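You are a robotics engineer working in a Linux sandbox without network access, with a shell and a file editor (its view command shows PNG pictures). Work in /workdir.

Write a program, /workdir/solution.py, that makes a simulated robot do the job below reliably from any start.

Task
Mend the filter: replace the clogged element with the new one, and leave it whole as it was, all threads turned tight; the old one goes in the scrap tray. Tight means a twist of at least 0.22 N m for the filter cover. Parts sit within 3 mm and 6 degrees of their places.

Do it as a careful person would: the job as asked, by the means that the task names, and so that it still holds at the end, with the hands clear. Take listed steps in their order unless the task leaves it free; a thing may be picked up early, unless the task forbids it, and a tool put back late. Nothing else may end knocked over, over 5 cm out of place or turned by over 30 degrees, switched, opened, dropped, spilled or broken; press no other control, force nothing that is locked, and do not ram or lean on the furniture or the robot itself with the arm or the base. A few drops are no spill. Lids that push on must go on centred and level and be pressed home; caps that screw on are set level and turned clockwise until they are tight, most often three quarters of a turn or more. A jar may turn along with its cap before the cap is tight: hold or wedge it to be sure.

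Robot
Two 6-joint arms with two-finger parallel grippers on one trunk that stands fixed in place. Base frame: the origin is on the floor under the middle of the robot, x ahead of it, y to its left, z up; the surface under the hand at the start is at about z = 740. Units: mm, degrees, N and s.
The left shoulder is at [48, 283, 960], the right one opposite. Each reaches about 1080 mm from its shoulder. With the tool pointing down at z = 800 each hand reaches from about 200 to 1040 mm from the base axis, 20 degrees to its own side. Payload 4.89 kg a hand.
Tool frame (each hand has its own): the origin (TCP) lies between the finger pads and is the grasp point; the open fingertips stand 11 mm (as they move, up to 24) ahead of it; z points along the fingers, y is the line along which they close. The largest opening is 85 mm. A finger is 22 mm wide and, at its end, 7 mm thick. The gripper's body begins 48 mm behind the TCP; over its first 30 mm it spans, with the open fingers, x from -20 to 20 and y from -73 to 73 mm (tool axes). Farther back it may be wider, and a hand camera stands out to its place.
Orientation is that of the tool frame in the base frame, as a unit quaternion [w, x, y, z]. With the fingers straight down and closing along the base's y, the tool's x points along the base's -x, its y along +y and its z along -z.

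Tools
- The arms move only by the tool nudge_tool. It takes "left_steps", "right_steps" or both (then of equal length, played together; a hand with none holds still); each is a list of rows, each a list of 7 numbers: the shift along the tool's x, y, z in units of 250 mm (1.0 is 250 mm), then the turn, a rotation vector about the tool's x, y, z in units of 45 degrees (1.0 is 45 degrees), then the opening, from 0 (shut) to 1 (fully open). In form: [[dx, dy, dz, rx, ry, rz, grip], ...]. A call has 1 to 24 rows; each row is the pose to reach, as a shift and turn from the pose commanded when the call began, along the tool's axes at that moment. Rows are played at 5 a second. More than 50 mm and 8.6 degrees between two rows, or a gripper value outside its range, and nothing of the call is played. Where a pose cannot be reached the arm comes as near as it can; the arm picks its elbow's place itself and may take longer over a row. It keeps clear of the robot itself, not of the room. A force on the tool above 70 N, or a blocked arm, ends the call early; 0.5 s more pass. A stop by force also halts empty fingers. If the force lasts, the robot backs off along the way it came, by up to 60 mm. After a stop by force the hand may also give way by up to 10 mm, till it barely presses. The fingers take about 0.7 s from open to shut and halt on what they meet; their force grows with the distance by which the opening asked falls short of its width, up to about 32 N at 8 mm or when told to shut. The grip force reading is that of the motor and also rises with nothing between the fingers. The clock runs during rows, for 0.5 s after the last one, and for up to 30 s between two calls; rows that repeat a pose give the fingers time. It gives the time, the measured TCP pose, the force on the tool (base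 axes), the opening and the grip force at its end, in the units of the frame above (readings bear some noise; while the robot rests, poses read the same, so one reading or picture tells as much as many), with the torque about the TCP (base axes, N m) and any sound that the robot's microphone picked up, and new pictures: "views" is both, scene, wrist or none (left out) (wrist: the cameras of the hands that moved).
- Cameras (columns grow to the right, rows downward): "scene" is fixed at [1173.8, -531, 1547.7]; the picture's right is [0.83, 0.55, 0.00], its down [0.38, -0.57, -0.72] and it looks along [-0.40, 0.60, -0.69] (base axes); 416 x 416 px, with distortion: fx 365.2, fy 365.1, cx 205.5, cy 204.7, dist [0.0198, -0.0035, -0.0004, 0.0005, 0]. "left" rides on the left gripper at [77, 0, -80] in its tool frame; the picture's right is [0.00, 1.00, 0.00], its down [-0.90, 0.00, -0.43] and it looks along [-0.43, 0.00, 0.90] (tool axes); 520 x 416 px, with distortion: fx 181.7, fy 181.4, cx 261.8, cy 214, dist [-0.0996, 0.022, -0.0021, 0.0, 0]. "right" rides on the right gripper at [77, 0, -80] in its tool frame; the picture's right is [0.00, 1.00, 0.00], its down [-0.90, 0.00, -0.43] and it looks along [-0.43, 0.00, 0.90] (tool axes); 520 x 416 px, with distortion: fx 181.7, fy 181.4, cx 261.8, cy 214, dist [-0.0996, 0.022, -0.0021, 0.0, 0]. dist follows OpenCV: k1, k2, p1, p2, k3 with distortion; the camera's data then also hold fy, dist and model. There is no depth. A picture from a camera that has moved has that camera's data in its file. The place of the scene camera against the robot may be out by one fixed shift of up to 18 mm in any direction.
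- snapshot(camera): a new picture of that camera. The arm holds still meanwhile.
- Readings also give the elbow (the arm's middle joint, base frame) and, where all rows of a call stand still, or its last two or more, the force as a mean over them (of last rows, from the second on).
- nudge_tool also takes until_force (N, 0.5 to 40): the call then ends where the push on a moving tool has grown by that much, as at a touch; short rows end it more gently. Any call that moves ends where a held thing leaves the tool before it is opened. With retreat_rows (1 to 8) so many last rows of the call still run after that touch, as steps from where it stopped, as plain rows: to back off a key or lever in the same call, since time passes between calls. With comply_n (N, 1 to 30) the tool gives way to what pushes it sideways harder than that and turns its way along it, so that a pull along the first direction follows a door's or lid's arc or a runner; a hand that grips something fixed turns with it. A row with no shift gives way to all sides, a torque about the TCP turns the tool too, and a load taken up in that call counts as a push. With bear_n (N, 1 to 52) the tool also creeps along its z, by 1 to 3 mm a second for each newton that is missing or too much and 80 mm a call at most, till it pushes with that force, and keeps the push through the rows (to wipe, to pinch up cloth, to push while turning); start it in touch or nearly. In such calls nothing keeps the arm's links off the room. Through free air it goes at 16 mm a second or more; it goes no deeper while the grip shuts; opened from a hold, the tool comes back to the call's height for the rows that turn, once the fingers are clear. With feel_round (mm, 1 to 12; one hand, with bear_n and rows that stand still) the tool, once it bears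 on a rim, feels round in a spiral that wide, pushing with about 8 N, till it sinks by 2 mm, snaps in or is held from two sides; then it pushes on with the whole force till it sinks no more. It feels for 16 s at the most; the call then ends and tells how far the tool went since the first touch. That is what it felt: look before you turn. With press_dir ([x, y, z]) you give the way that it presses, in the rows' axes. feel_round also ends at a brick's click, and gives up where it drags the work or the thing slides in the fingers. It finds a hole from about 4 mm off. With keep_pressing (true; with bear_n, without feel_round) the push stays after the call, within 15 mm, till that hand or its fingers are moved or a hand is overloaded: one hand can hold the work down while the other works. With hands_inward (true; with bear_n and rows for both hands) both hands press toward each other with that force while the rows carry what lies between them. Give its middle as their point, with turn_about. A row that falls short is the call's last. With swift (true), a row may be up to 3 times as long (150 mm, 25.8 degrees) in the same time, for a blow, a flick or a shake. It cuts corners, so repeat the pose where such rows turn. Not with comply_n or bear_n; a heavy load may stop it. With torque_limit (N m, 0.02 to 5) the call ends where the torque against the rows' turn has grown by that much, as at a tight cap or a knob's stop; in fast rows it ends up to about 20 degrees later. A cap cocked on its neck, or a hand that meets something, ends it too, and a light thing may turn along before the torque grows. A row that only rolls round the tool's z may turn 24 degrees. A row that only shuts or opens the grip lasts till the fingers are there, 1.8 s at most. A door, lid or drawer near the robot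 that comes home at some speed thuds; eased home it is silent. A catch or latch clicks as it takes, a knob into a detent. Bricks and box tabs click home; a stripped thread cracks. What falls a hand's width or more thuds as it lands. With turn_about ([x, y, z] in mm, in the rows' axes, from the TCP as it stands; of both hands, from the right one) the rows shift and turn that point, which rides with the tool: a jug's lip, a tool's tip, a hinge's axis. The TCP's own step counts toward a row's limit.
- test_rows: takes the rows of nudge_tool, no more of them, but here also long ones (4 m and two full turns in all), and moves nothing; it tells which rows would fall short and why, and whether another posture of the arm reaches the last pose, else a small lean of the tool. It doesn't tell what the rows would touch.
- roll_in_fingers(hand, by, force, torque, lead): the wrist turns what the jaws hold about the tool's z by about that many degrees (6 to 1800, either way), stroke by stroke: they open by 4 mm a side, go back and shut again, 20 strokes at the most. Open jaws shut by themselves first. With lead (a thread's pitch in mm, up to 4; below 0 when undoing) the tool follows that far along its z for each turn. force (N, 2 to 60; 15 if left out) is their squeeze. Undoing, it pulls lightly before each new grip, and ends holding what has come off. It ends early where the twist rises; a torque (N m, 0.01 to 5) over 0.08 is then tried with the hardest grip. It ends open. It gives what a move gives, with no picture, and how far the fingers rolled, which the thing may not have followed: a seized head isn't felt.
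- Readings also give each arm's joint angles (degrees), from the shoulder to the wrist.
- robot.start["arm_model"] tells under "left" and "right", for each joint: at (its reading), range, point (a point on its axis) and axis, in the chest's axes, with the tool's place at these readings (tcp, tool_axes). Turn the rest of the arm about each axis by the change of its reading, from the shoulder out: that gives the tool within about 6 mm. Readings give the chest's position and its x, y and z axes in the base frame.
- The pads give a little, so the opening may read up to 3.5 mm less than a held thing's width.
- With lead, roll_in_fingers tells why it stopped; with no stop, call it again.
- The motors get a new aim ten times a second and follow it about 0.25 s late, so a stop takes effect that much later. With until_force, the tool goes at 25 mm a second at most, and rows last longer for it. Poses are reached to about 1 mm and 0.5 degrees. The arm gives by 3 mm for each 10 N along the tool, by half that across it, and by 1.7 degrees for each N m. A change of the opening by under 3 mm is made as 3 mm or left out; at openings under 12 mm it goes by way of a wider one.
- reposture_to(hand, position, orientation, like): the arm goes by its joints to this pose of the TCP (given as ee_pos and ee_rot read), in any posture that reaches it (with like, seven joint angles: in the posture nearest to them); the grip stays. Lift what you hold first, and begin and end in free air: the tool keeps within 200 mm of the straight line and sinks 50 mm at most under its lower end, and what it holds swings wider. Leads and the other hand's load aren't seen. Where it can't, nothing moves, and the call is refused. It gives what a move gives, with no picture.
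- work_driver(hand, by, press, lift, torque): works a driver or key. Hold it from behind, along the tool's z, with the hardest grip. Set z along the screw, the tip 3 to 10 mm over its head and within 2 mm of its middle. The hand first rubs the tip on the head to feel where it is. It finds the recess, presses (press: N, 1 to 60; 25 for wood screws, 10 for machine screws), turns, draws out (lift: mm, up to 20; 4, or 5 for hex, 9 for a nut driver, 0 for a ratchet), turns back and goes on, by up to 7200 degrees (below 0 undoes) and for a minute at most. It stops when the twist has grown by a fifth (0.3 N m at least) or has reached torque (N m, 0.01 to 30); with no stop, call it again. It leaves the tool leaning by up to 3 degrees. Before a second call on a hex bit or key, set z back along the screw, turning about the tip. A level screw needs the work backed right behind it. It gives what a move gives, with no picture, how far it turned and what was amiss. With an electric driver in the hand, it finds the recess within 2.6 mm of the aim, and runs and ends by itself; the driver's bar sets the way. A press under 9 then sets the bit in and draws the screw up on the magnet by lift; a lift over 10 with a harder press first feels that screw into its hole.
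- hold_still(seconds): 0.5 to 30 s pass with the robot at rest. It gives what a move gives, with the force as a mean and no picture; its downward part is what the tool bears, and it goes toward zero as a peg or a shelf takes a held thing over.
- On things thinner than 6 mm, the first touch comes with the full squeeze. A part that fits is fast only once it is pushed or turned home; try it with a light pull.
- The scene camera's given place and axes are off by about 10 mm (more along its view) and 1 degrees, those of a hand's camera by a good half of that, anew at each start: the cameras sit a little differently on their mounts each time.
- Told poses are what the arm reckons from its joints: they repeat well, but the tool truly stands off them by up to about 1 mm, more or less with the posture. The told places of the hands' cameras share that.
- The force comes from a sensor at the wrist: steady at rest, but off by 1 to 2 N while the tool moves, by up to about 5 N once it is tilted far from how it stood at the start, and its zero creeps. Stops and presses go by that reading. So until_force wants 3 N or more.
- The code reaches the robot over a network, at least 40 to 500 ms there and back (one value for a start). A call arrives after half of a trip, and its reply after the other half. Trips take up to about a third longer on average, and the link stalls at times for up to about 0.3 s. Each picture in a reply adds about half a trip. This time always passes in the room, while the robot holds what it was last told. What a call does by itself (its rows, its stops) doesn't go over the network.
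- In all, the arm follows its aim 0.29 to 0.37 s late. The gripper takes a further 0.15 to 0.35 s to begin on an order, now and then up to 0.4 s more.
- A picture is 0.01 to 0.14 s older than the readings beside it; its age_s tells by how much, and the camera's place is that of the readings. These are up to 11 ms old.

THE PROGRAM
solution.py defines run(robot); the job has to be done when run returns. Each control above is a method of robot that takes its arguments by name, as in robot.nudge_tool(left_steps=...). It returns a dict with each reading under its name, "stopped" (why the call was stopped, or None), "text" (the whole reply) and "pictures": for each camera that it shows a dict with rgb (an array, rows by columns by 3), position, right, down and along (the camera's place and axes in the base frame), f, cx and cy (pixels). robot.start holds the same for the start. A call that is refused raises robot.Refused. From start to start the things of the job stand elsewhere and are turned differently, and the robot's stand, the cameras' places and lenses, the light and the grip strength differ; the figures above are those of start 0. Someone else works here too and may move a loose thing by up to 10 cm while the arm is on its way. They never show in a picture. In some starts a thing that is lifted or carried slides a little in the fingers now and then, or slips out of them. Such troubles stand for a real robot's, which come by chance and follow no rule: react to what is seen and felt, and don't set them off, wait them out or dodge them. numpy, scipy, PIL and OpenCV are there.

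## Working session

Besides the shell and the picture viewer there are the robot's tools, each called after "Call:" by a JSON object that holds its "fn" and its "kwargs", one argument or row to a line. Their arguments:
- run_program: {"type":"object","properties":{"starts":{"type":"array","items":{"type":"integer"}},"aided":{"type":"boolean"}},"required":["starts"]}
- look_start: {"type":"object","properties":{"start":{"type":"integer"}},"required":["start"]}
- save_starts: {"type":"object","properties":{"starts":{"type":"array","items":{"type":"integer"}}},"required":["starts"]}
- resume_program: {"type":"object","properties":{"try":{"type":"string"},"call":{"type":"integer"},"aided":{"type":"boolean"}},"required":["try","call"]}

Start 0 reads:
t: 0.0
left_ee_pos: [503.1, 247.5, 1136.2]
left_ee_rot: [0.0, 0.0, 1.0, 0.0]
left_wrist_force: [0.0, 0.0, 0.0]
left_ft_torque: [0.0, 0.0, 0.0]
left_width: 85.2
left_grasp_force: 0.0
left_joint angles: [4.9, -4.8, 0.0, 95.6, 90.7, 90.0, 4.9]
left_elbow: [23.9, 415.9, 1384.1]
right_ee_pos: [527.4, -188.9, 1134.6]
right_ee_rot: [-0.001, -0.001, 1.0, 0.0]
right_wrist_force: [0.0, 0.0, 0.0]
right_ft_torque: [0.0, 0.0, 0.0]
right_width: 85.2
right_grasp_force: 0.0
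right_joint angles: [11.4, 1.7, 0.0, 89.5, 91.2, 90.0, 11.3]
right_elbow: [71.0, -411.0, 1385.1]
chest position: [-0.1, -0.0, 960.0]
chest axes: [[1.0, 0.0, 0.0], [0.0, 1.0, 0.0], [0.0, 0.0, 1.0]]
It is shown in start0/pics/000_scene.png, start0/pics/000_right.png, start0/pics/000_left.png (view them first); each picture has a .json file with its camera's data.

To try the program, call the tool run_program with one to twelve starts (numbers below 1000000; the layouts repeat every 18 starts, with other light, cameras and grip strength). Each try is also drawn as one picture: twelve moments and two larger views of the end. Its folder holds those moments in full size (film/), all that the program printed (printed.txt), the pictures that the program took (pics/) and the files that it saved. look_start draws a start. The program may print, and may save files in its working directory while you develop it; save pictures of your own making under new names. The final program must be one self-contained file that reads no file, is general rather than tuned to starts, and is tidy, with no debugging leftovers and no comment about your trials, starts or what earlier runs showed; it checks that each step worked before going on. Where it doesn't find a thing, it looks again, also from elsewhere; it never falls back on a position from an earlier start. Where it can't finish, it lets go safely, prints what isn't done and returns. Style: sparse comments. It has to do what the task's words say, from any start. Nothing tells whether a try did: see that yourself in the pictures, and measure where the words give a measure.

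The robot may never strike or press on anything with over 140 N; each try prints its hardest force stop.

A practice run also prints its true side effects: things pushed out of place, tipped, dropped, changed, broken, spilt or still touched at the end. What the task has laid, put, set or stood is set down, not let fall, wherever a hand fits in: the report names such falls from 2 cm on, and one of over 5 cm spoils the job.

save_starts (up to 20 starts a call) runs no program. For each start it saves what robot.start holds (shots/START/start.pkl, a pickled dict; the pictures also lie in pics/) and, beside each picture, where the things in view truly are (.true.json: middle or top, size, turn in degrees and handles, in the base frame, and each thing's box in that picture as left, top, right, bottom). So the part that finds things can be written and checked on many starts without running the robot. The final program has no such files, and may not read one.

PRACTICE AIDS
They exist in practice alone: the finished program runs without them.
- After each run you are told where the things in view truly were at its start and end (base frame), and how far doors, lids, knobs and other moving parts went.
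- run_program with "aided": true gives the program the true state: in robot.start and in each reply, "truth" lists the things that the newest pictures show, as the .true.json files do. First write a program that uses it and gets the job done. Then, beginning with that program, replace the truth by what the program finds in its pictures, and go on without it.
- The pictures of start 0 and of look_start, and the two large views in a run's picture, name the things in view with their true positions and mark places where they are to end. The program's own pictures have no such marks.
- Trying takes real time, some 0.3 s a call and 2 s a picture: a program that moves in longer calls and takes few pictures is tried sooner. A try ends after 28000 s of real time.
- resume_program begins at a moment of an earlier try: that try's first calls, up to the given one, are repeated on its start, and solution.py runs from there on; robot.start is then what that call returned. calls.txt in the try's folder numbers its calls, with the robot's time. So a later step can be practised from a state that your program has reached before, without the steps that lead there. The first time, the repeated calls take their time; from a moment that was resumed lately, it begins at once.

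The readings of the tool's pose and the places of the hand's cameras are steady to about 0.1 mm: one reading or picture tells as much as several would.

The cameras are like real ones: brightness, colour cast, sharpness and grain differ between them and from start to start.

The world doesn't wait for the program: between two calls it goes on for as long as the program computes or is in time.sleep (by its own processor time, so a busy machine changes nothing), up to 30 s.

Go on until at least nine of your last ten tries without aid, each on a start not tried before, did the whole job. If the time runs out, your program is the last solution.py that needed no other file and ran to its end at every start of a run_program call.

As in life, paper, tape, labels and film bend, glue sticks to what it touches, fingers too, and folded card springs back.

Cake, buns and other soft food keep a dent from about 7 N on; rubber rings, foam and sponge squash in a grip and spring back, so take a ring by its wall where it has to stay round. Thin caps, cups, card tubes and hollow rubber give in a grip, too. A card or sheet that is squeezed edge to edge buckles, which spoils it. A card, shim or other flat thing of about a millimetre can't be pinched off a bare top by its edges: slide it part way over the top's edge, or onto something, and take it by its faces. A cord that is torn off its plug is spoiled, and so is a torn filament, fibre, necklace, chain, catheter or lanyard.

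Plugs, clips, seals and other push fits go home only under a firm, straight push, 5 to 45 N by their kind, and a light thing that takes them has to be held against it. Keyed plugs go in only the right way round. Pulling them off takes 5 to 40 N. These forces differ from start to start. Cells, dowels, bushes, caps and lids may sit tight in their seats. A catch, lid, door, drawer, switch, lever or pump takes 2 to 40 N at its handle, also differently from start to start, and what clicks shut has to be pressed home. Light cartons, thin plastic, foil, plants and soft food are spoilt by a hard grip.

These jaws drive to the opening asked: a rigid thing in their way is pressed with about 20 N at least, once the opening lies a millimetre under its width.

```bash
cd /workdir; ls -laR . | head -50; cat start0/pics/*.json; nproc; python3 --version
```

```text
.:
total 16
drwxr-xr-x  4 agent agent 4096 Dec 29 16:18 .
drwxr-xr-x 22 root  root  4096 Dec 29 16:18 ..
drwxr-xr-x  2 agent agent 4096 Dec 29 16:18 pics
drwxr-xr-x  3 agent agent 4096 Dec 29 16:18 start0

./pics:
total 8
drwxr-xr-x 2 agent agent 4096 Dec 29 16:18 .
drwxr-xr-x 4 agent agent 4096 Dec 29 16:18 ..

./start0:
total 12
drwxr-xr-x 3 agent agent 4096 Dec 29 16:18 .
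drwxr-xr-x 4 agent agent 4096 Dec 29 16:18 ..
drwxr-xr-x 2 agent agent 4096 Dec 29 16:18 pics

./start0/pics:
total 788
drwxr-xr-x 2 agent agent   4096 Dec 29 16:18 .
drwxr-xr-x 3 agent agent   4096 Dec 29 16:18 ..
-rw-r--r-- 1 agent agent    267 Jan  1  1970 000_left.json
-rw-r--r-- 1 agent agent 289881 Jan  1  1970 000_left.png
-rw-r--r-- 1 agent agent    267 Jan  1  1970 000_right.json
-rw-r--r-- 1 agent agent 233494 Jan  1  1970 000_right.png
-rw-r--r-- 1 agent agent    274 Jan  1  1970 000_scene.json
-rw-r--r-- 1 agent agent 254743 Jan  1  1970 000_scene.png
{"position": [425.7, 247.3, 1217.0], "right": [-0.001, 1.0, 0.0031], "down": [0.9029, -0.0004, 0.4298], "along": [0.4298, 0.0032, -0.9029], "f": 181.7, "cx": 261.8, "cy": 214.0, "fy": 181.4, "dist": [-0.0996, 0.022, -0.0021, 0.0, 0], "model": "radial", "age_s": 0.04}{"position": [450.7, -188.4, 1213.9], "right": [-0.0021, 1.0, 0.0028], "down": [0.903, 0.0007, 0.4295], "along": [0.4295, 0.0034, -0.903], "f": 181.7, "cx": 261.8, "cy": 214.0, "fy": 181.4, "dist": [-0.0996, 0.022, -0.0021, 0.0, 0], "model": "radial", "age_s": 0.054}{"position": [1173.8, -531.0, 1547.7], "right": [0.8339, 0.552, 0.0], "down": [0.3806, -0.5749, -0.7244], "along": [-0.3998, 0.604, -0.6894], "f": 365.2, "cx": 205.5, "cy": 204.7, "fy": 365.1, "dist": [0.0198, -0.0035, -0.0004, 0.0005, 0], "model": "radial", "age_s": 0.022}2
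Python 3.13.15
```

View /workdir/start0/pics/000_scene.png

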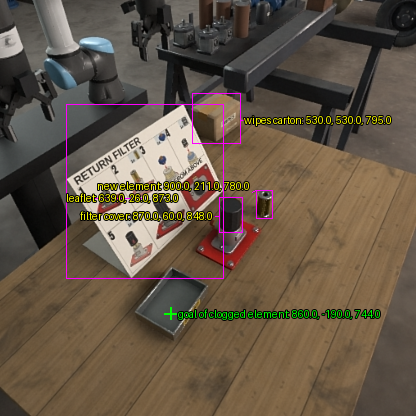

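View /workdir/start0/pics/000_right.png

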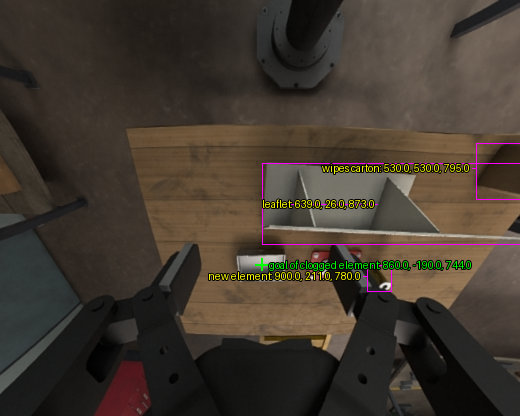

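View /workdir/start0/pics/000_left.png

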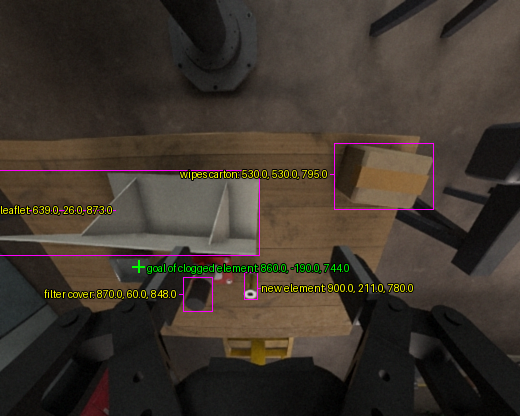

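Call:
{"fn": "save_starts", "kwargs": {
  "starts": [0,1,2,3,4,5,6,7,8,9,10,11,12,13,14,15,16,17]
}}

```text
shots/0: start.pkl, pics/000_scene.true.json, pics/000_right.true.json, pics/000_left.true.json
shots/1: start.pkl, pics/000_scene.true.json, pics/000_right.true.json, pics/000_left.true.json
shots/2: start.pkl, pics/000_scene.true.json, pics/000_right.true.json, pics/000_left.true.json
shots/3: start.pkl, pics/000_scene.true.json, pics/000_right.true.json, pics/000_left.true.json
shots/4: start.pkl, pics/000_scene.true.json, pics/000_right.true.json, pics/000_left.true.json
shots/5: start.pkl, pics/000_scene.true.json, pics/000_right.true.json, pics/000_left.true.json
shots/6: start.pkl, pics/000_scene.true.json, pics/000_right.true.json, pics/000_left.true.json
shots/7: start.pkl, pics/000_scene.true.json, pics/000_right.true.json, pics/000_left.true.json
shots/8: start.pkl, pics/000_scene.true.json, pics/000_right.true.json, pics/000_left.true.json
shots/9: start.pkl, pics/000_scene.true.json, pics/000_right.true.json, pics/000_left.true.json
shots/10: start.pkl, pics/000_scene.true.json, pics/000_right.true.json, pics/000_left.true.json
shots/11: start.pkl, pics/000_scene.true.json, pics/000_right.true.json, pics/000_left.true.json
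shots/12: start.pkl, pics/000_scene.true.json, pics/000_right.true.json, pics/000_left.true.json
shots/13: start.pkl, pics/000_scene.true.json, pics/000_right.true.json, pics/000_left.true.json
shots/14: start.pkl, pics/000_scene.true.json, pics/000_right.true.json, pics/000_left.true.json
shots/15: start.pkl, pics/000_scene.true.json, pics/000_right.true.json, pics/000_left.true.json
shots/16: start.pkl, pics/000_scene.true.json, pics/000_right.true.json, pics/000_left.true.json
shots/17: start.pkl, pics/000_scene.true.json, pics/000_right.true.json, pics/000_left.true.json
```

```bash
cd /workdir; ls shots/0 shots/0/pics; cat shots/0/pics/000_scene.true.json; echo; python3 -c "
import pickle
d=pickle.load(open('shots/0/start.pkl','rb'))
for k,v in d.items():
    if k=='pictures':
        for c,p in v.items(): print(c,{a:(b if a!='rgb' else b.shape) for a,b in p.items()})
    else: print(k,':',v)
"
```

```text
shots/0:
pics
start.pkl

shots/0/pics:
000_left.json
000_left.png
000_left.true.json
000_right.json
000_right.png
000_right.true.json
000_scene.json
000_scene.png
000_scene.true.json
{"time_s": 0.0, "things": [{"name": "new element", "centre": [900.0, 211.0, 780.0], "size": [39.0, 39.0, 80.0], "yaw": 64.0, "tilt": 0, "foot_top_z": [740.0, 820.0], "box": [256, 190, 272, 218]}, {"name": "filter cover", "centre": [870.0, 60.0, 848.0], "size": [58.0, 58.0, 74.0], "yaw": 90.0, "tilt": 0, "foot_top_z": [811.0, 885.0], "box": [219, 197, 242, 232]}, {"name": "scrap tray", "top": [860.0, -190.0, 744.0], "size": [140.0, 100.0], "yaw": 92.0}, {"name": "leaflet", "centre": [639.0, 26.0, 873.0], "size": [420.0, 193.0, 265.0], "yaw": 87.0, "tilt": 0, "foot_top_z": [740.0, 1005.0], "box": [66, 104, 223, 278]}, {"name": "wipes carton", "centre": [530.0, 530.0, 795.0], "size": [160.0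, 120.0, 110.0], "yaw": 84.0, "tilt": 0, "foot_top_z": [740.0, 850.0], "box": [192, 93, 240, 143]}]}
stopped : None
text : t: 0.0
left_ee_pos: [503.1, 247.5, 1136.2]
left_ee_rot: [0.0, 0.0, 1.0, 0.0]
left_wrist_force: [0.0, 0.0, 0.0]
left_ft_torque: [0.0, 0.0, 0.0]
left_width: 85.2
left_grasp_force: 0.0
left_joint angles: [4.9, -4.8, 0.0, 95.6, 90.7, 90.0, 4.9]
left_elbow: [23.9, 415.9, 1384.1]
right_ee_pos: [527.4, -188.9, 1134.6]
right_ee_rot: [-0.001, -0.001, 1.0, 0.0]
right_wrist_force: [0.0, 0.0, 0.0]
right_ft_torque: [0.0, 0.0, 0.0]
right_width: 85.2
right_grasp_force: 0.0
right_joint angles: [11.4, 1.7, 0.0, 89.5, 91.2, 90.0, 11.3]
right_elbow: [71.0, -411.0, 1385.1]
chest position: [-0.1, -0.0, 960.0]
chest axes: [[1.0, 0.0, 0.0], [0.0, 1.0, 0.0], [0.0, 0.0, 1.0]]
t : 0.0
left_ee_pos : [503.1, 247.5, 1136.2]
left_ee_rot : [0.0, 0.0, 1.0, 0.0]
left_wrist_force : [0.0, 0.0, 0.0]
left_ft_torque : [0.0, 0.0, 0.0]
left_width : 85.2
left_grasp_force : 0.0
left_joint angles : [4.9, -4.8, 0.0, 95.6, 90.7, 90.0, 4.9]
left_elbow : [23.9, 415.9, 1384.1]
right_ee_pos : [527.4, -188.9, 1134.6]
right_ee_rot : [-0.001, -0.001, 1.0, 0.0]
right_wrist_force : [0.0, 0.0, 0.0]
right_ft_torque : [0.0, 0.0, 0.0]
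right_width : 85.2
right_grasp_force : 0.0
right_joint angles : [11.4, 1.7, 0.0, 89.5, 91.2, 90.0, 11.3]
right_elbow : [71.0, -411.0, 1385.1]
chest position : [-0.1, -0.0, 960.0]
chest axes : [[1.0, 0.0, 0.0], [0.0, 1.0, 0.0], [0.0, 0.0, 1.0]]
scene {'position': array([1173.8, -531. , 1547.7]), 'right': array([0.8339, 0.552 , 0.    ]), 'down': array([ 0.3806, -0.5749, -0.7244]), 'along': array([-0.3998,  0.604 , -0.6894]), 'f': 365.2, 'cx': 205.5, 'cy': 204.7, 'fy': 365.1, 'dist': array([ 0.0198, -0.0035, -0.0004,  0.0005,  0.    ]), 'model': 'radial', 'age_s': 0.022, 'rgb': (416, 416, 3)}
right {'position': array([ 450.7, -188.4, 1213.9]), 'right': array([-0.0021,  1.    ,  0.0028]), 'down': array([9.030e-01, 7.000e-04, 4.295e-01]), 'along': array([ 0.4295,  0.0034, -0.903 ]), 'f': 181.7, 'cx': 261.8, 'cy': 214.0, 'fy': 181.4, 'dist': array([-0.0996,  0.022 , -0.0021,  0.    ,  0.    ]), 'model': 'radial', 'age_s': 0.054, 'rgb': (416, 520, 3)}
left {'position': array([ 425.7,  247.3, 1217. ]), 'right': array([-0.001 ,  1.    ,  0.0031]), 'down': array([ 9.029e-01, -4.000e-04,  4.298e-01]), 'along': array([ 0.4298,  0.0032, -0.9029]), 'f': 181.7, 'cx': 261.8, 'cy': 214.0, 'fy': 181.4, 'dist': array([-0.0996,  0.022 , -0.0021,  0.    ,  0.    ]), 'model': 'radial', 'age_s': 0.04, 'rgb': (416, 520, 3)}
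arm_model : {'left': {'at': [4.92, -4.77, 0.0, 95.55, 90.73, 90.03, 4.94], 'range': [[-170.0, 170.0], [-95.0, 112.0], [0.0, 0.0], [2.0, 164.0], [-66.0, 273.0], [-170.0, 170.0], [-175.0, 175.0]], 'point': [[60.0, 420.0, 0.0], [48.2, 282.5, 0.0], [48.2, 282.5, 0.0], [24.2, 416.1, 423.5], [414.7, 382.4, 418.2], [403.8, 255.9, 418.2], [503.4, 247.4, 318.1]], 'axis': [[0.0, 0.0, -1.0], [0.0857, 0.9963, 0.0], [0.0, 0.0, 0.0], [0.0857, 0.9963, 0.0], [-0.0857, -0.9963, 0.0], [0.9963, -0.0857, -0.0009], [0.0008, -0.0006, 1.0]], 'slides': [False, False, False, False, False, False, False], 'tcp': [503.2, 247.5, 176.0], 'tool_axes': [[-1.0, -0.0004, 0.0008], [-0.0004, 1.0, 0.0006], [-0.0008, 0.0006, -1.0]]}, 'right': {'at': [11.41, 1.66, 0.0, 89.55, 91.15, 89.98, 11.33], 'range': [[-170.0, 170.0], [-95.0, 112.0], [0.0, 0.0], [2.0, 164.0], [-66.0, 273.0], [-170.0, 170.0], [-175.0, 175.0]], 'point': [[60.0, -420.0, 0.0], [32.7, -284.7, 0.0], [32.7, -284.7, 0.0], [70.7, -410.7, 424.8], [454.9, -333.2, 416.5], [429.7, -208.7, 416.5], [527.7, -188.9, 316.4]], 'axis': [[0.0, 0.0, 1.0], [-0.1978, 0.9802, 0.0], [0.0, 0.0, 0.0], [-0.1978, 0.9802, 0.0], [0.1978, -0.9802, 0.0], [-0.9802, -0.1978, 0.001], [-0.0011, 0.0002, -1.0]], 'slides': [False, False, False, False, False, False, False], 'tcp': [527.5, -188.9, 174.4], 'tool_axes': [[-1.0, -0.0013, 0.0011], [-0.0013, 1.0, 0.0002], [-0.0011, 0.0002, -1.0]]}}
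```

```bash
cd /workdir; python3 -c "
from PIL import Image
import pickle
for part in range(2):
    W=Image.new('RGB',(416*3,416*3))
    for i in range(9):
        d=pickle.load(open(f'shots/{i+9*part}/start.pkl','rb'))
        W.paste(Image.fromarray(d['pictures']['scene']['rgb']).resize((416,416)),(416*(i%3),416*(i//3)))
    W.save(f'pics/scenes{part}.png')
"
```

```text
(no output)
```

View /workdir/pics/scenes0.png

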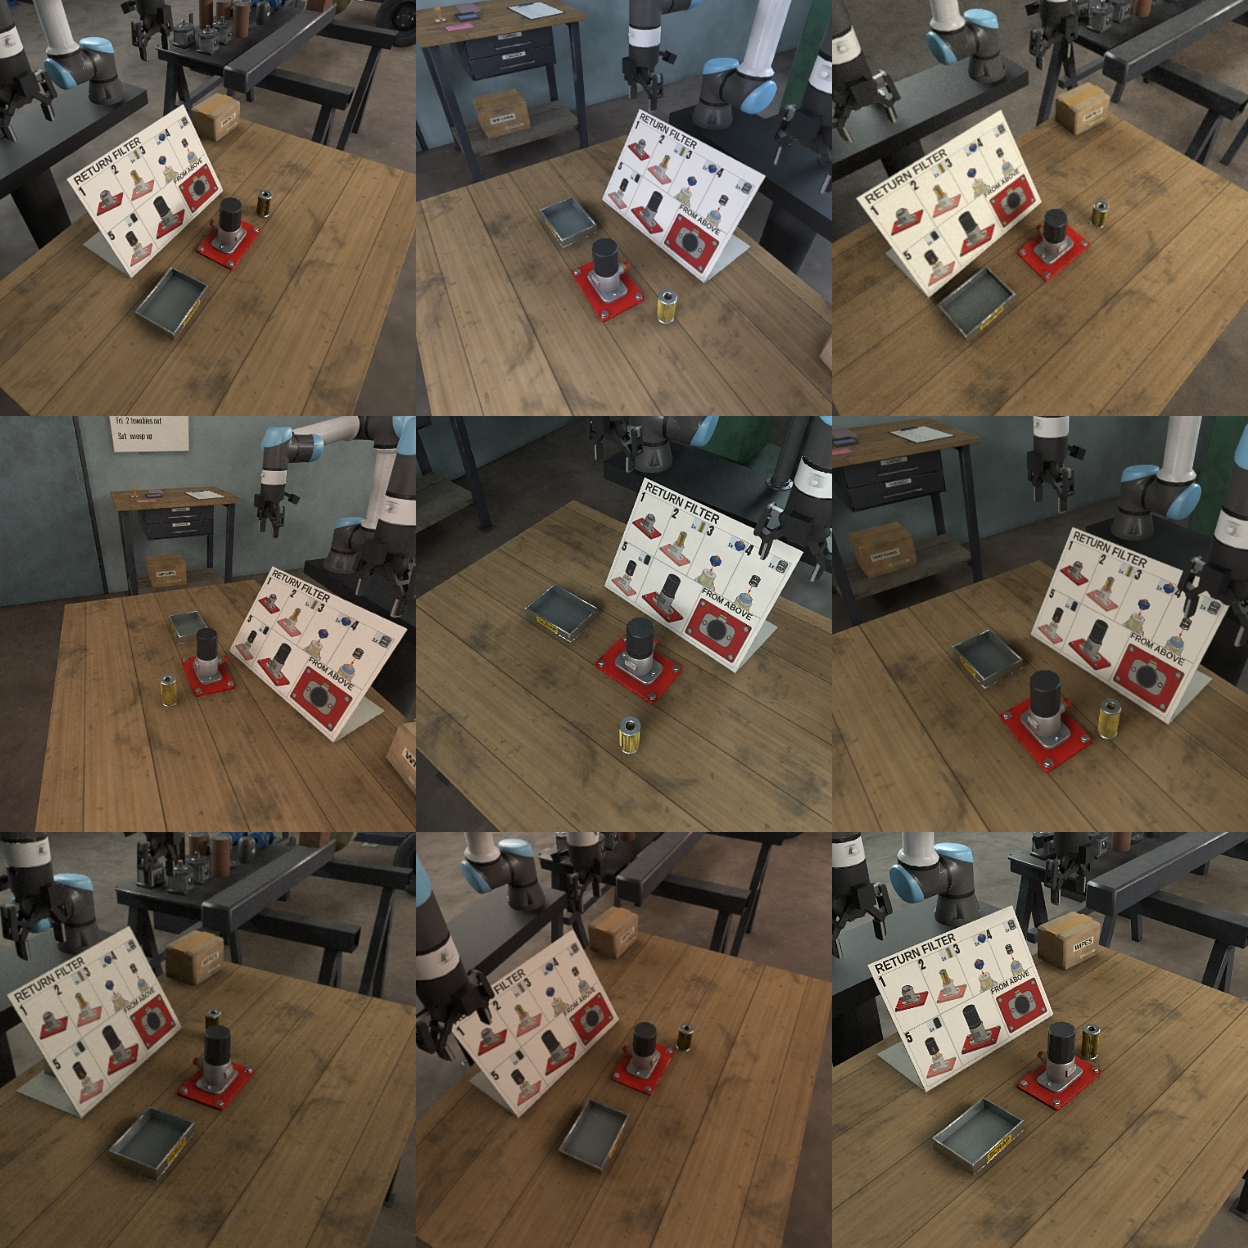

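View /workdir/pics/scenes1.png

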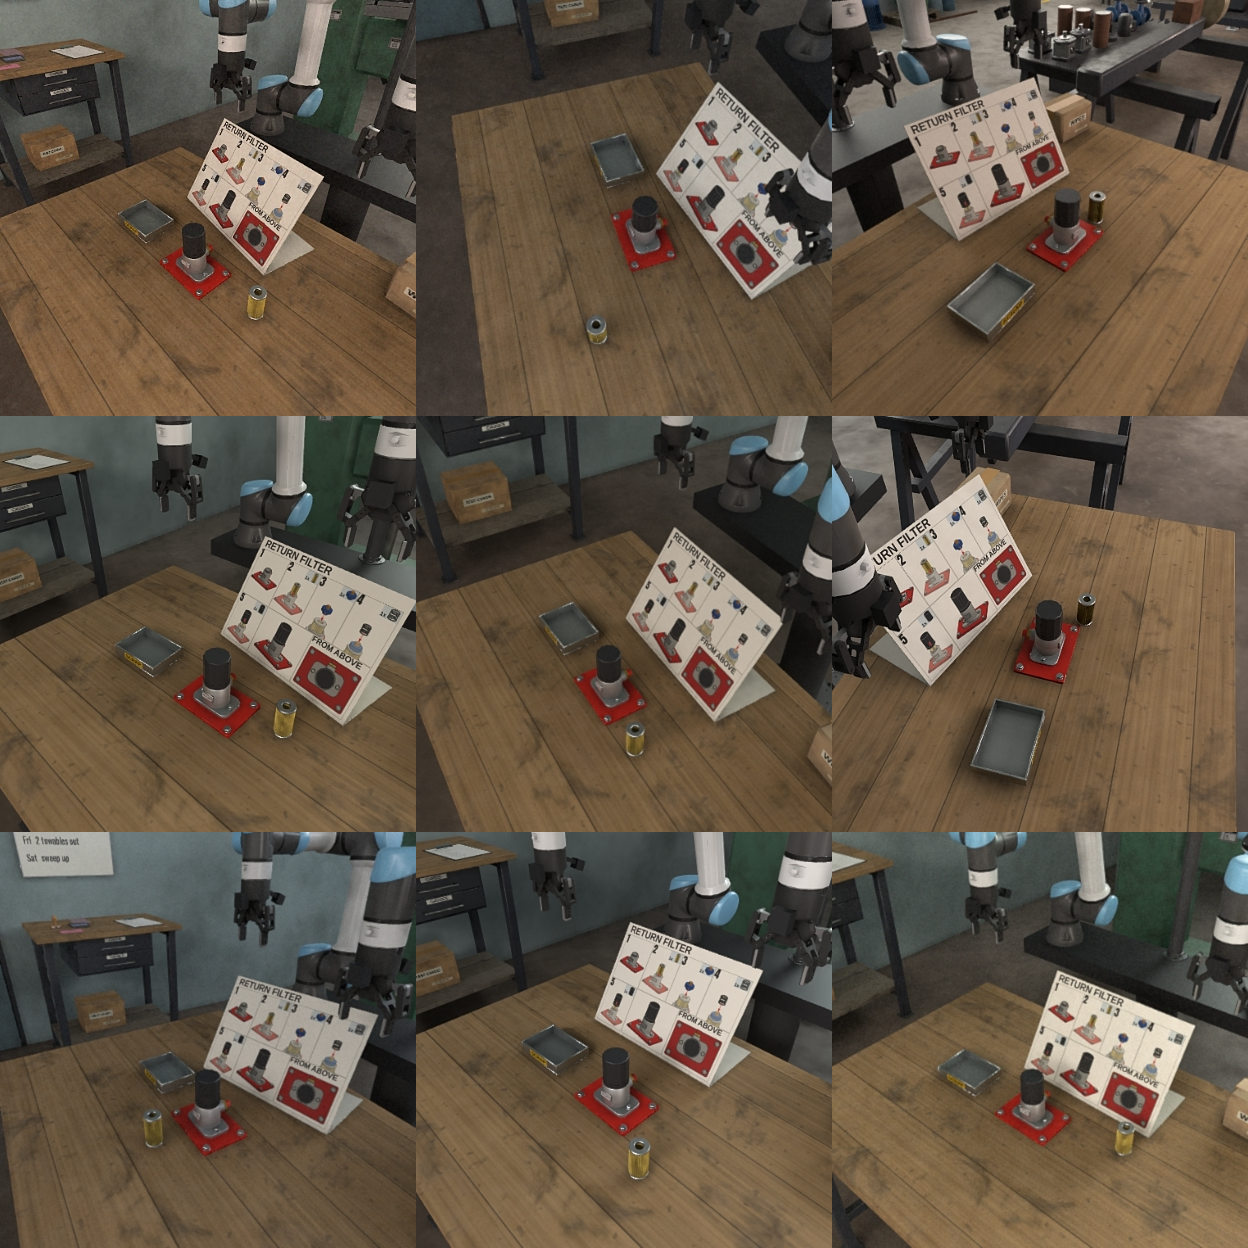

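```bash
cd /workdir; python3 -c "
import json,pickle
for i in range(18):
    T={}
    for c in ['scene','left','right']:
        for t in json.load(open(f'shots/{i}/pics/000_{c}.true.json'))['things']: T[t['name']]=t
    d=pickle.load(open(f'shots/{i}/start.pkl','rb'))
    print(i,'L',d['left_ee_pos'],'R',d['right_ee_pos'],'cam',d['pictures']['scene']['position'],d['chest position'])
    for n,t in sorted(T.items()): print('    ',n,t.get('centre',t.get('top')),t['size'],t['yaw'],t.get('foot_top_z'), {k:v for k,v in t.items() if k not in ['name','centre','top','size','yaw','foot_top_z','box','tilt']})
"
```

```text
0 L [503.1, 247.5, 1136.2] R [527.4, -188.9, 1134.6] cam [1173.8 -531.  1547.7] [-0.1, -0.0, 960.0]
     filter cover [870.0, 60.0, 848.0] [58.0, 58.0, 74.0] 90.0 [811.0, 885.0] {}
     leaflet [639.0, 26.0, 873.0] [420.0, 193.0, 265.0] 87.0 [740.0, 1005.0] {}
     new element [900.0, 211.0, 780.0] [39.0, 39.0, 80.0] 64.0 [740.0, 820.0] {}
     scrap tray [860.0, -190.0, 744.0] [140.0, 100.0] 92.0 None {}
     wipes carton [530.0, 530.0, 795.0] [160.0, 120.0, 110.0] 84.0 [740.0, 850.0] {}
1 L [507.7, 237.9, 1133.6] R [497.9, -258.3, 1056.5] cam [1029.2  517.2 1505.8] [-0.1, 0.0, 960.0]
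     filter cover [770.0, 10.0, 848.0] [58.0, 58.0, 74.0] 90.0 [811.0, 885.0] {}
     leaflet [496.0, -91.0, 873.0] [420.0, 193.0, 265.0] 98.0 [740.0, 1005.0] {}
     new element [697.0, 156.0, 780.0] [39.0, 39.0, 80.0] 52.0 [740.0, 820.0] {}
     scrap tray [760.0, -240.0, 756.0] [150.0, 110.0, 32.0] 92.0 [740.0, 772.0] {}
     wipes carton [430.0, 480.0, 795.0] [160.0, 120.0, 110.0] 84.0 [740.0, 850.0] {}
2 L [552.6, 298.2, 1098.6] R [526.5, -190.4, 1122.3] cam [1188.1 -337.  1587.8] [-0.3, 0.1, 960.1]
     filter cover [820.0, 60.0, 848.0] [58.0, 58.0, 74.0] 90.0 [811.0, 885.0] {}
     leaflet [599.0, -70.0, 873.0] [420.0, 193.0, 265.0] 95.0 [740.0, 1005.0] {}
     new element [842.0, 217.0, 780.0] [39.0, 39.0, 80.0] 123.0 [740.0, 820.0] {}
     scrap tray [810.0, -190.0, 744.0] [140.0, 100.0] 92.0 None {}
     wipes carton [480.0, 530.0, 795.0] [160.0, 120.0, 110.0] 84.0 [740.0, 850.0] {}
3 L [610.7, 339.5, 1084.2] R [571.3, -201.3, 1069.8] cam [1089.5  769.5 1362.4] [-0.1, 0.0, 960.0]
     filter cover [870.0, 60.0, 848.0] [58.0, 58.0, 74.0] 90.0 [811.0, 885.0] {}
     leaflet [622.0, 156.0, 873.0] [420.0, 193.0, 265.0] 104.0 [740.0, 1005.0] {}
     new element [1000.0, 140.0, 780.0] [39.0, 39.0, 80.0] -19.0 [740.0, 820.0] {}
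     scrap tray [860.0, -190.0, 756.0] [150.0, 110.0, 32.0] 92.0 [740.0, 772.0] {}
     wipes carton [530.0, 530.0, 795.0] [160.0, 120.0, 110.0] 84.0 [740.0, 850.0] {}
4 L [610.7, 260.9, 1055.2] R [519.0, -211.9, 1057.0] cam [1246.7  393.2 1554.1] [-0.1, 0.0, 960.1]
     filter cover [770.0, 60.0, 848.0] [58.0, 58.0, 74.0] 90.0 [811.0, 885.0] {}
     leaflet [532.0, 41.0, 873.0] [420.0, 193.0, 265.0] 85.0 [740.0, 1005.0] {}
     new element [933.0, 159.0, 780.0] [39.0, 39.0, 80.0] 162.0 [740.0, 820.0] {}
     scrap tray [760.0, -190.0, 756.0] [150.0, 110.0, 32.0] 92.0 [740.0, 772.0] {}
     wipes carton [430.0, 530.0, 795.0] [160.0, 120.0, 110.0] 84.0 [740.0, 850.0] {}
5 L [613.3, 237.7, 1031.4] R [567.1, -256.6, 1074.5] cam [1162.2  503.8 1434.5] [0.2, -0.0, 960.0]
     filter cover [820.0, 60.0, 848.0] [58.0, 58.0, 74.0] 90.0 [811.0, 885.0] {}
     leaflet [539.0, -16.0, 873.0] [420.0, 193.0, 265.0] 98.0 [740.0, 1005.0] {}
     new element [720.0, 142.0, 780.0] [39.0, 39.0, 80.0] -91.0 [740.0, 820.0] {}
     scrap tray [810.0, -190.0, 756.0] [150.0, 110.0, 32.0] 92.0 [740.0, 772.0] {}
     wipes carton [480.0, 530.0, 795.0] [160.0, 120.0, 110.0] 84.0 [740.0, 850.0] {}
6 L [498.4, 257.1, 1135.3] R [531.1, -179.4, 1130.8] cam [1265.5 -871.5 1564.1] [0.1, -0.1, 960.2]
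     filter cover [770.0, 60.0, 848.0] [58.0, 58.0, 74.0] 90.0 [811.0, 885.0] {}
     leaflet [477.0, 13.0, 873.0] [420.0, 193.0, 265.0] 91.0 [740.0, 1005.0] {}
     new element [666.0, 224.0, 780.0] [39.0, 39.0, 80.0] -142.0 [740.0, 820.0] {}
     scrap tray [760.0, -190.0, 756.0] [150.0, 110.0, 32.0] 92.0 [740.0, 772.0] {}
     wipes carton [430.0, 530.0, 795.0] [160.0, 120.0, 110.0] 84.0 [740.0, 850.0] {}
7 L [547.5, 123.7, 1062.7] R [630.4, -421.3, 1099.7] cam [1067.3 -654.8 1574.4] [-0.1, -0.1, 959.9]
     filter cover [820.0, -90.0, 848.0] [58.0, 58.0, 74.0] 90.0 [811.0, 885.0] {}
     leaflet [551.0, -158.0, 873.0] [420.0, 193.0, 265.0] 81.0 [740.0, 1005.0] {}
     new element [896.0, 22.0, 780.0] [39.0, 39.0, 80.0] -92.0 [740.0, 820.0] {}
     scrap tray [810.0, -340.0, 756.0] [150.0, 110.0, 32.0] 92.0 [740.0, 772.0] {}
     wipes carton [480.0, 380.0, 795.0] [160.0, 120.0, 110.0] 84.0 [740.0, 850.0] {}
8 L [618.2, 264.8, 1082.4] R [514.1, -223.1, 1114.2] cam [1354.7 -729.2 1601.9] [0.1, 0.1, 960.1]
     filter cover [770.0, 60.0, 848.0] [58.0, 58.0, 74.0] 90.0 [811.0, 885.0] {}
     leaflet [489.0, 46.0, 873.0] [420.0, 193.0, 265.0] 87.0 [740.0, 1005.0] {}
     new element [768.0, 177.0, 780.0] [39.0, 39.0, 80.0] -173.0 [740.0, 820.0] {}
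     scrap tray [760.0, -190.0, 756.0] [150.0, 110.0, 32.0] 92.0 [740.0, 772.0] {}
     wipes carton [430.0, 530.0, 795.0] [160.0, 120.0, 110.0] 84.0 [740.0, 850.0] {}
9 L [598.4, 273.8, 1080.6] R [509.6, -232.9, 1073.2] cam [1210.9  451.4 1437.9] [-0.1, -0.0, 960.0]
     filter cover [820.0, -40.0, 848.0] [58.0, 58.0, 74.0] 90.0 [811.0, 885.0] {}
     leaflet [567.0, -87.0, 873.0] [420.0, 193.0, 265.0] 80.0 [740.0, 1005.0] {}
     new element [804.0, 163.0, 780.0] [39.0, 39.0, 80.0] 162.0 [740.0, 820.0] {}
     scrap tray [810.0, -290.0, 756.0] [150.0, 110.0, 32.0] 92.0 [740.0, 772.0] {}
     wipes carton [480.0, 430.0, 795.0] [160.0, 120.0, 110.0] 84.0 [740.0, 850.0] {}
10 L [662.9, 287.3, 1053.6] R [615.9, -151.2, 1080.8] cam [1039.5  512.2 1629. ] [-0.1, -0.1, 959.9]
     filter cover [820.0, 60.0, 848.0] [58.0, 58.0, 74.0] 90.0 [811.0, 885.0] {}
     leaflet [582.0, 72.0, 873.0] [420.0, 193.0, 265.0] 101.0 [740.0, 1005.0] {}
     new element [998.0, 264.0, 780.0] [39.0, 39.0, 80.0] 110.0 [740.0, 820.0] {}
     scrap tray [810.0, -190.0, 756.0] [150.0, 110.0, 32.0] 92.0 [740.0, 772.0] {}
     wipes carton [480.0, 530.0, 795.0] [160.0, 120.0, 110.0] 84.0 [740.0, 850.0] {}
11 L [537.4, 262.8, 1079.8] R [527.3, -189.6, 1101.1] cam [1205.5 -525.9 1420.7] [-0.1, -0.1, 959.8]
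     filter cover [820.0, 60.0, 848.0] [58.0, 58.0, 74.0] 90.0 [811.0, 885.0] {}
     leaflet [538.0, 114.0, 873.0] [420.0, 193.0, 265.0] 84.0 [740.0, 1005.0] {}
     new element [833.0, 176.0, 780.0] [39.0, 39.0, 80.0] 69.0 [740.0, 820.0] {}
     scrap tray [810.0, -190.0, 744.0] [140.0, 100.0] 92.0 None {}
     wipes carton [480.0, 530.0, 795.0] [160.0, 120.0, 110.0] 84.0 [740.0, 850.0] {}
12 L [587.4, 211.2, 1130.8] R [623.7, -247.3, 1099.4] cam [1249.1  406.  1420.5] [0.1, -0.0, 960.0]
     filter cover [770.0, 10.0, 848.0] [58.0, 58.0, 74.0] 90.0 [811.0, 885.0] {}
     leaflet [504.0, 68.0, 873.0] [420.0, 193.0, 265.0] 80.0 [740.0, 1005.0] {}
     new element [736.0, 169.0, 780.0] [39.0, 39.0, 80.0] -80.0 [740.0, 820.0] {}
     scrap tray [760.0, -240.0, 756.0] [150.0, 110.0, 32.0] 92.0 [740.0, 772.0] {}
13 L [639.5, 384.9, 1111.8] R [519.9, -209.0, 1115.5] cam [1268.1  806.2 1806. ] [0.1, -0.0, 959.9]
     filter cover [870.0, 60.0, 848.0] [58.0, 58.0, 74.0] 90.0 [811.0, 885.0] {}
     leaflet [602.0, 60.0, 873.0] [420.0, 193.0, 265.0] 89.0 [740.0, 1005.0] {}
     new element [904.0, 234.0, 780.0] [39.0, 39.0, 80.0] -88.0 [740.0, 820.0] {}
     scrap tray [860.0, -190.0, 744.0] [140.0, 100.0] 92.0 None {}
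     wipes carton [530.0, 530.0, 795.0] [160.0, 120.0, 110.0] 84.0 [740.0, 850.0] {}
14 L [600.3, 341.9, 1034.5] R [674.2, -224.1, 1038.9] cam [1031.2 -515.3 1563.3] [0.0, 0.0, 959.9]
     filter cover [870.0, 60.0, 848.0] [58.0, 58.0, 74.0] 90.0 [811.0, 885.0] {}
     leaflet [612.0, 113.0, 873.0] [420.0, 193.0, 265.0] 74.0 [740.0, 1005.0] {}
     new element [934.0, 174.0, 780.0] [39.0, 39.0, 80.0] 160.0 [740.0, 820.0] {}
     scrap tray [860.0, -190.0, 756.0] [150.0, 110.0, 32.0] 92.0 [740.0, 772.0] {}
     wipes carton [530.0, 530.0, 795.0] [160.0, 120.0, 110.0] 84.0 [740.0, 850.0] {}
15 L [537.2, 160.0, 1042.6] R [505.7, -240.8, 1127.6] cam [1146.9  545.9 1333. ] [0.2, 0.0, 960.0]
     filter cover [770.0, -40.0, 848.0] [58.0, 58.0, 74.0] 90.0 [811.0, 885.0] {}
     leaflet [502.0, -91.0, 873.0] [420.0, 193.0, 265.0] 103.0 [740.0, 1005.0] {}
     new element [906.0, -54.0, 780.0] [39.0, 39.0, 80.0] 119.0 [740.0, 820.0] {}
     scrap tray [760.0, -290.0, 744.0] [140.0, 100.0] 92.0 None {}
     wipes carton [430.0, 430.0, 795.0] [160.0, 120.0, 110.0] 84.0 [740.0, 850.0] {}
16 L [623.0, 232.7, 1100.0] R [688.2, -350.3, 1074.6] cam [1290.7  503.9 1436.7] [-0.0, -0.1, 959.9]
     filter cover [820.0, 10.0, 848.0] [58.0, 58.0, 74.0] 90.0 [811.0, 885.0] {}
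     leaflet [528.0, -80.0, 873.0] [420.0, 193.0, 265.0] 91.0 [740.0, 1005.0] {}
     new element [918.0, 178.0, 780.0] [39.0, 39.0, 80.0] -8.0 [740.0, 820.0] {}
     scrap tray [810.0, -240.0, 756.0] [150.0, 110.0, 32.0] 92.0 [740.0, 772.0] {}
     wipes carton [480.0, 480.0, 795.0] [160.0, 120.0, 110.0] 84.0 [740.0, 850.0] {}
17 L [628.4, 432.9, 1113.2] R [659.5, -238.7, 1082.7] cam [1574.3  740.6 1702.8] [0.0, -0.1, 960.0]
     filter cover [870.0, 110.0, 848.0] [58.0, 58.0, 74.0] 90.0 [811.0, 885.0] {}
     leaflet [641.0, 170.0, 873.0] [420.0, 193.0, 265.0] 89.0 [740.0, 1005.0] {}
     new element [812.0, 352.0, 780.0] [39.0, 39.0, 80.0] -100.0 [740.0, 820.0] {}
     scrap tray [860.0, -140.0, 756.0] [150.0, 110.0, 32.0] 92.0 [740.0, 772.0] {}
     wipes carton [530.0, 580.0, 795.0] [160.0, 120.0, 110.0] 84.0 [740.0, 850.0] {}
```

```bash
cd /workdir; python3 -c "
from PIL import Image
import pickle
W=Image.new('RGB',(1600,1600))
for k,(i,b) in enumerate([(4,(180,55,390,265)),(12,(210,110,416,316)),(5,(195,105,405,315)),(8,(30,65,230,265))]):
    d=pickle.load(open(f'shots/{i}/start.pkl','rb'))
    W.paste(Image.fromarray(d['pictures']['scene']['rgb']).crop(b).resize((800,800),Image.LANCZOS),(800*(k%2),800*(k//2)))
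W.save('pics/leaf.png')
"
```

```text
(no output)
```

View /workdir/pics/leaf.png

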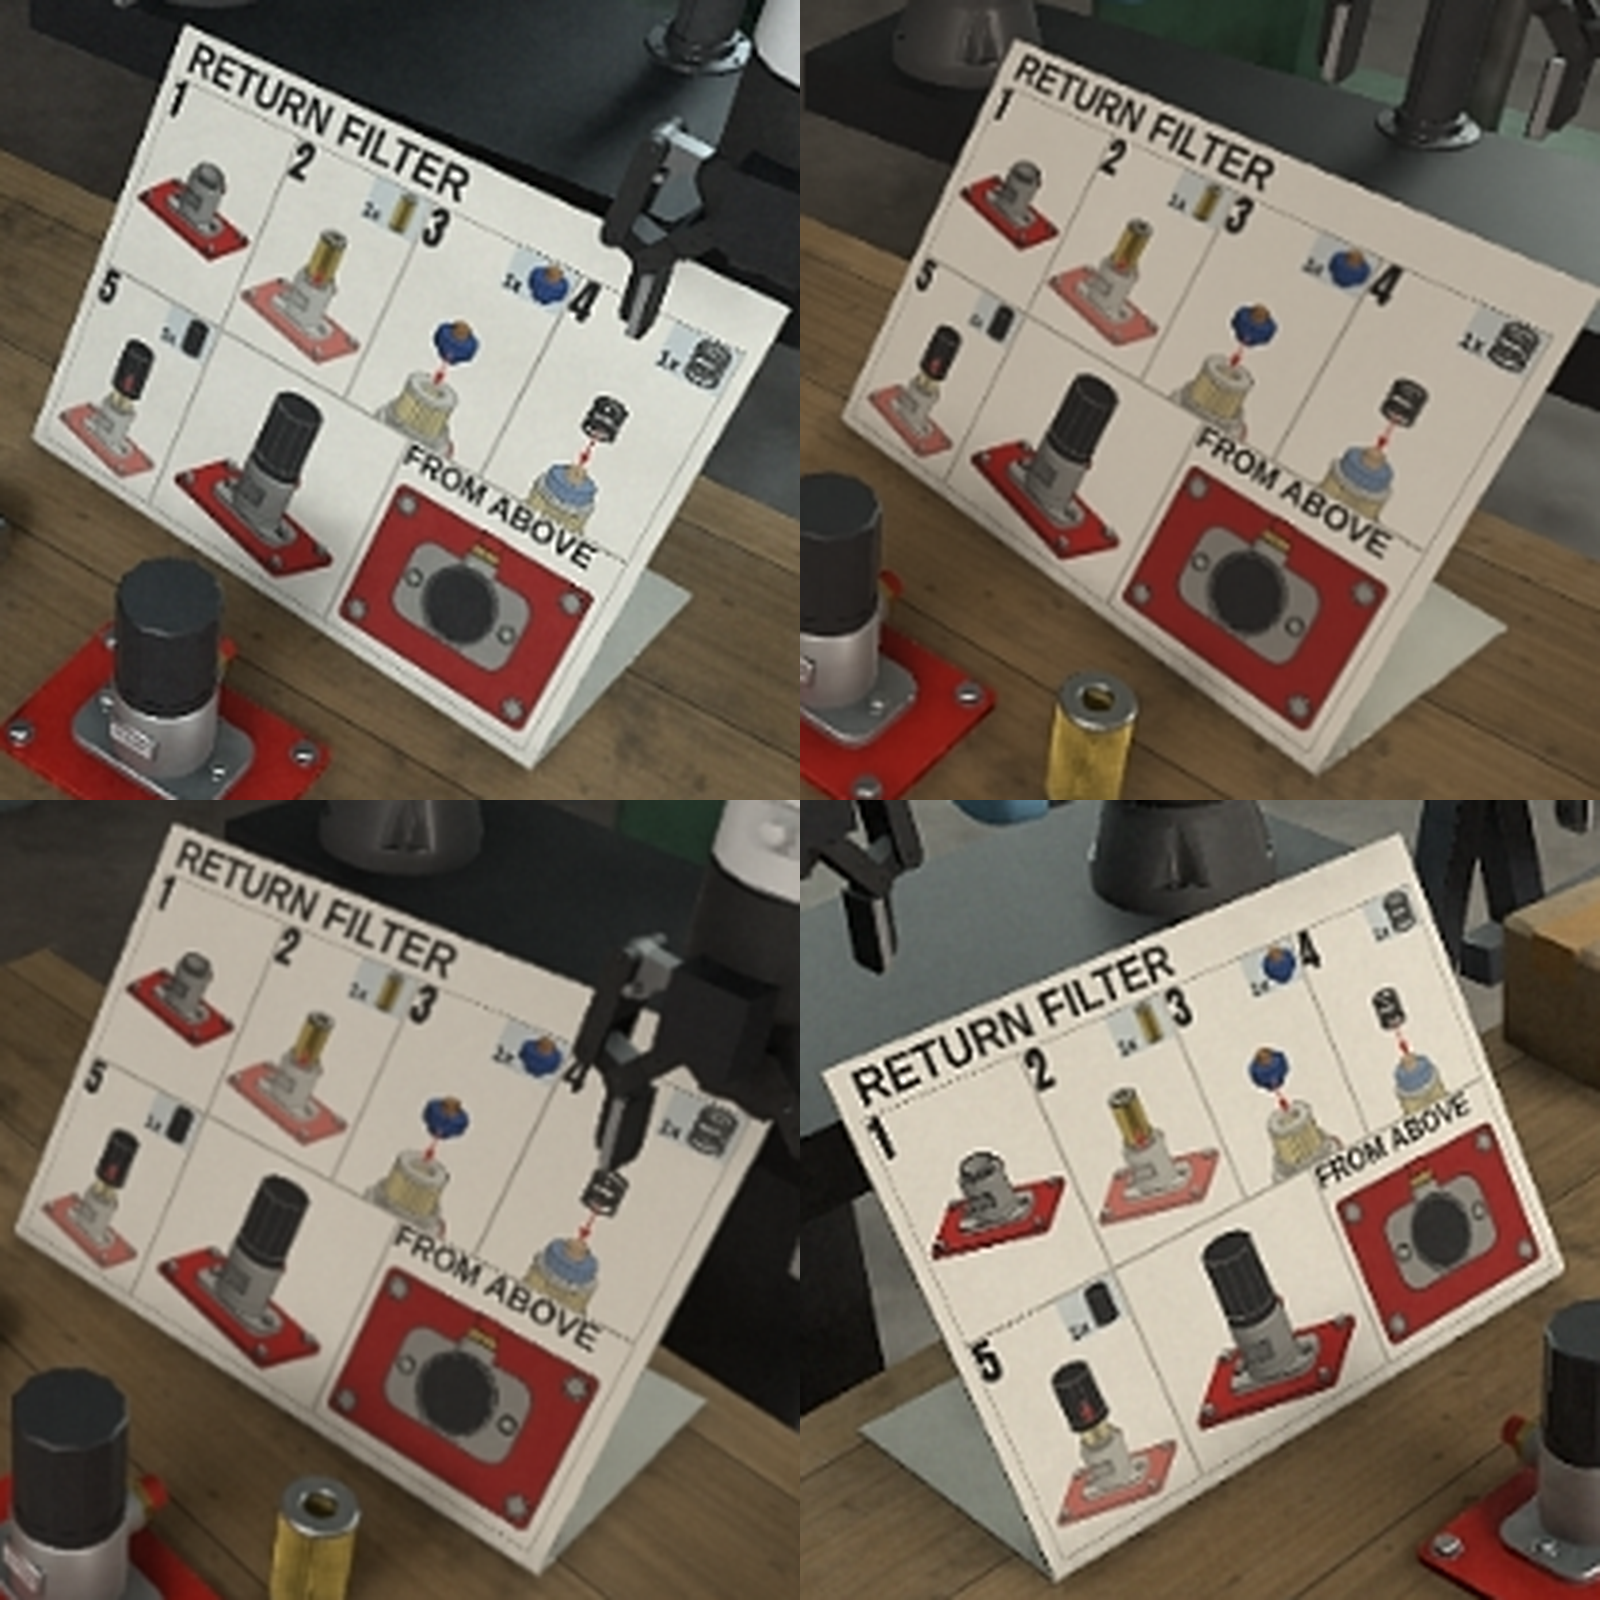

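```bash
mkdir -p /workdir/dev && cd /workdir && cat > dev/lib0.py <<'EOF'
import numpy as np, cv2, pickle
from scipy.spatial.transform import Rotation as Rot
np.set_printoptions(precision=2, suppress=True, linewidth=160)

def down(yaw=0.0, lean=0.0):
    return (Rot.from_euler('z', yaw, degrees=True) * Rot.from_euler('y', 180 - lean, degrees=True)).as_matrix()

class Bot:
    def __init__(s, robot):
        s.r = robot; s.last = robot.start
        s.grip = {h: min(1, robot.start[h + '_width'] / 85) for h in ('left', 'right')}
        s.n = 0
    def pos(s, h): return np.array(s.last[h + '_ee_pos'], float)
    def rot(s, h):
        q = s.last[h + '_ee_rot']; return Rot.from_quat([q[1], q[2], q[3], q[0]]).as_matrix()
    def show(s, h, tag=''):
        L = s.last
        print(tag, 't', L['t'], 'pos', L[h + '_ee_pos'], 'rv', Rot.from_matrix(s.rot(h) @ down().T).as_rotvec(degrees=True), 'F', L[h + '_wrist_force'], 'T', L[h + '_ft_torque'], 'w', L[h + '_width'], L[h + '_grasp_force'], 'q', L[h + '_joint angles'], 'stop', L['stopped'], [l for l in L['text'].split('\n') if not l.startswith(('left_', 'right_', 'chest', 't:', 'truth'))])
    def nudge(s, h, rows, **k):
        s.last = s.r.nudge_tool(**{h + '_steps': [[float(v) for v in r] for r in rows]}, **k); s.grip[h] = rows[-1][6]
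        return s.last
    def move(s, h, p=None, R=None, g=None, step=40, astep=8, **k):
        g = s.grip[h] if g is None else g
        p = s.pos(h) if p is None else np.array(p, float); R = s.rot(h) if R is None else R
        while True:
            p0, R0 = s.pos(h), s.rot(h)
            d = R0.T @ (p - p0); rv = Rot.from_matrix(R0.T @ R).as_rotvec(degrees=True)
            n = max(1, int(np.ceil(max(np.linalg.norm(d) / step, np.linalg.norm(rv) / astep))))
            rows = [[*(d * i / n / 250), *(rv * i / n / 45), g] for i in range(1, min(n, 24) + 1)]
            s.nudge(h, rows, **k)
            if n <= 24 or s.last['stopped']: return s.last
    def setgrip(s, h, g, n=1):
        return s.nudge(h, [[0, 0, 0, 0, 0, 0, g]] * n)
    def snap(s, c, name):
        r = s.r.snapshot(camera=c)
        p = r['pictures'][c]
        pickle.dump({'pic': p, 'truth': r.get('truth'), 'state': {k: v for k, v in r.items() if k not in ('pictures',)}}, open(name + '.pkl', 'wb'))
        cv2.imwrite(name + '.png', p['rgb'][:, :, ::-1])
        return r
EOF
cat > dev/e1.py <<'EOF'
def run(robot):
    b = Bot(robot)
    print(robot.start.get('truth'))
    F = np.array([770., 60., 0])
    b.move('left', [610, 260, 1100]); b.move('right', [519, -212, 1100])
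    b.move('left', F + [0, 0, 1000], down()); b.show('left')
    b.snap('left', 'a0')
    b.move('left', F + [0, 0, 910], down()); b.show('left')
    b.snap('left', 'a1')
    b.move('right', [800, -160, 1050], down(0)); b.show('right')
    b.move('right', [800, -160, 900], down(80, 30)); b.show('right')
    b.snap('right', 'a2')
    b.move('left', F + [0, 0, 868], down(), step=15); b.show('left')
    b.setgrip('left', 0); b.show('left')
    b.snap('left', 'a3')
    b.last = robot.roll_in_fingers(hand='left', by=-720, force=30, lead=-3); b.show('left'); print(b.last['text'])
    b.snap('right', 'a4')
    b.snap('scene', 'a5')
EOF
cat dev/lib0.py dev/e1.py > solution.py
```

```text
(no output)
```

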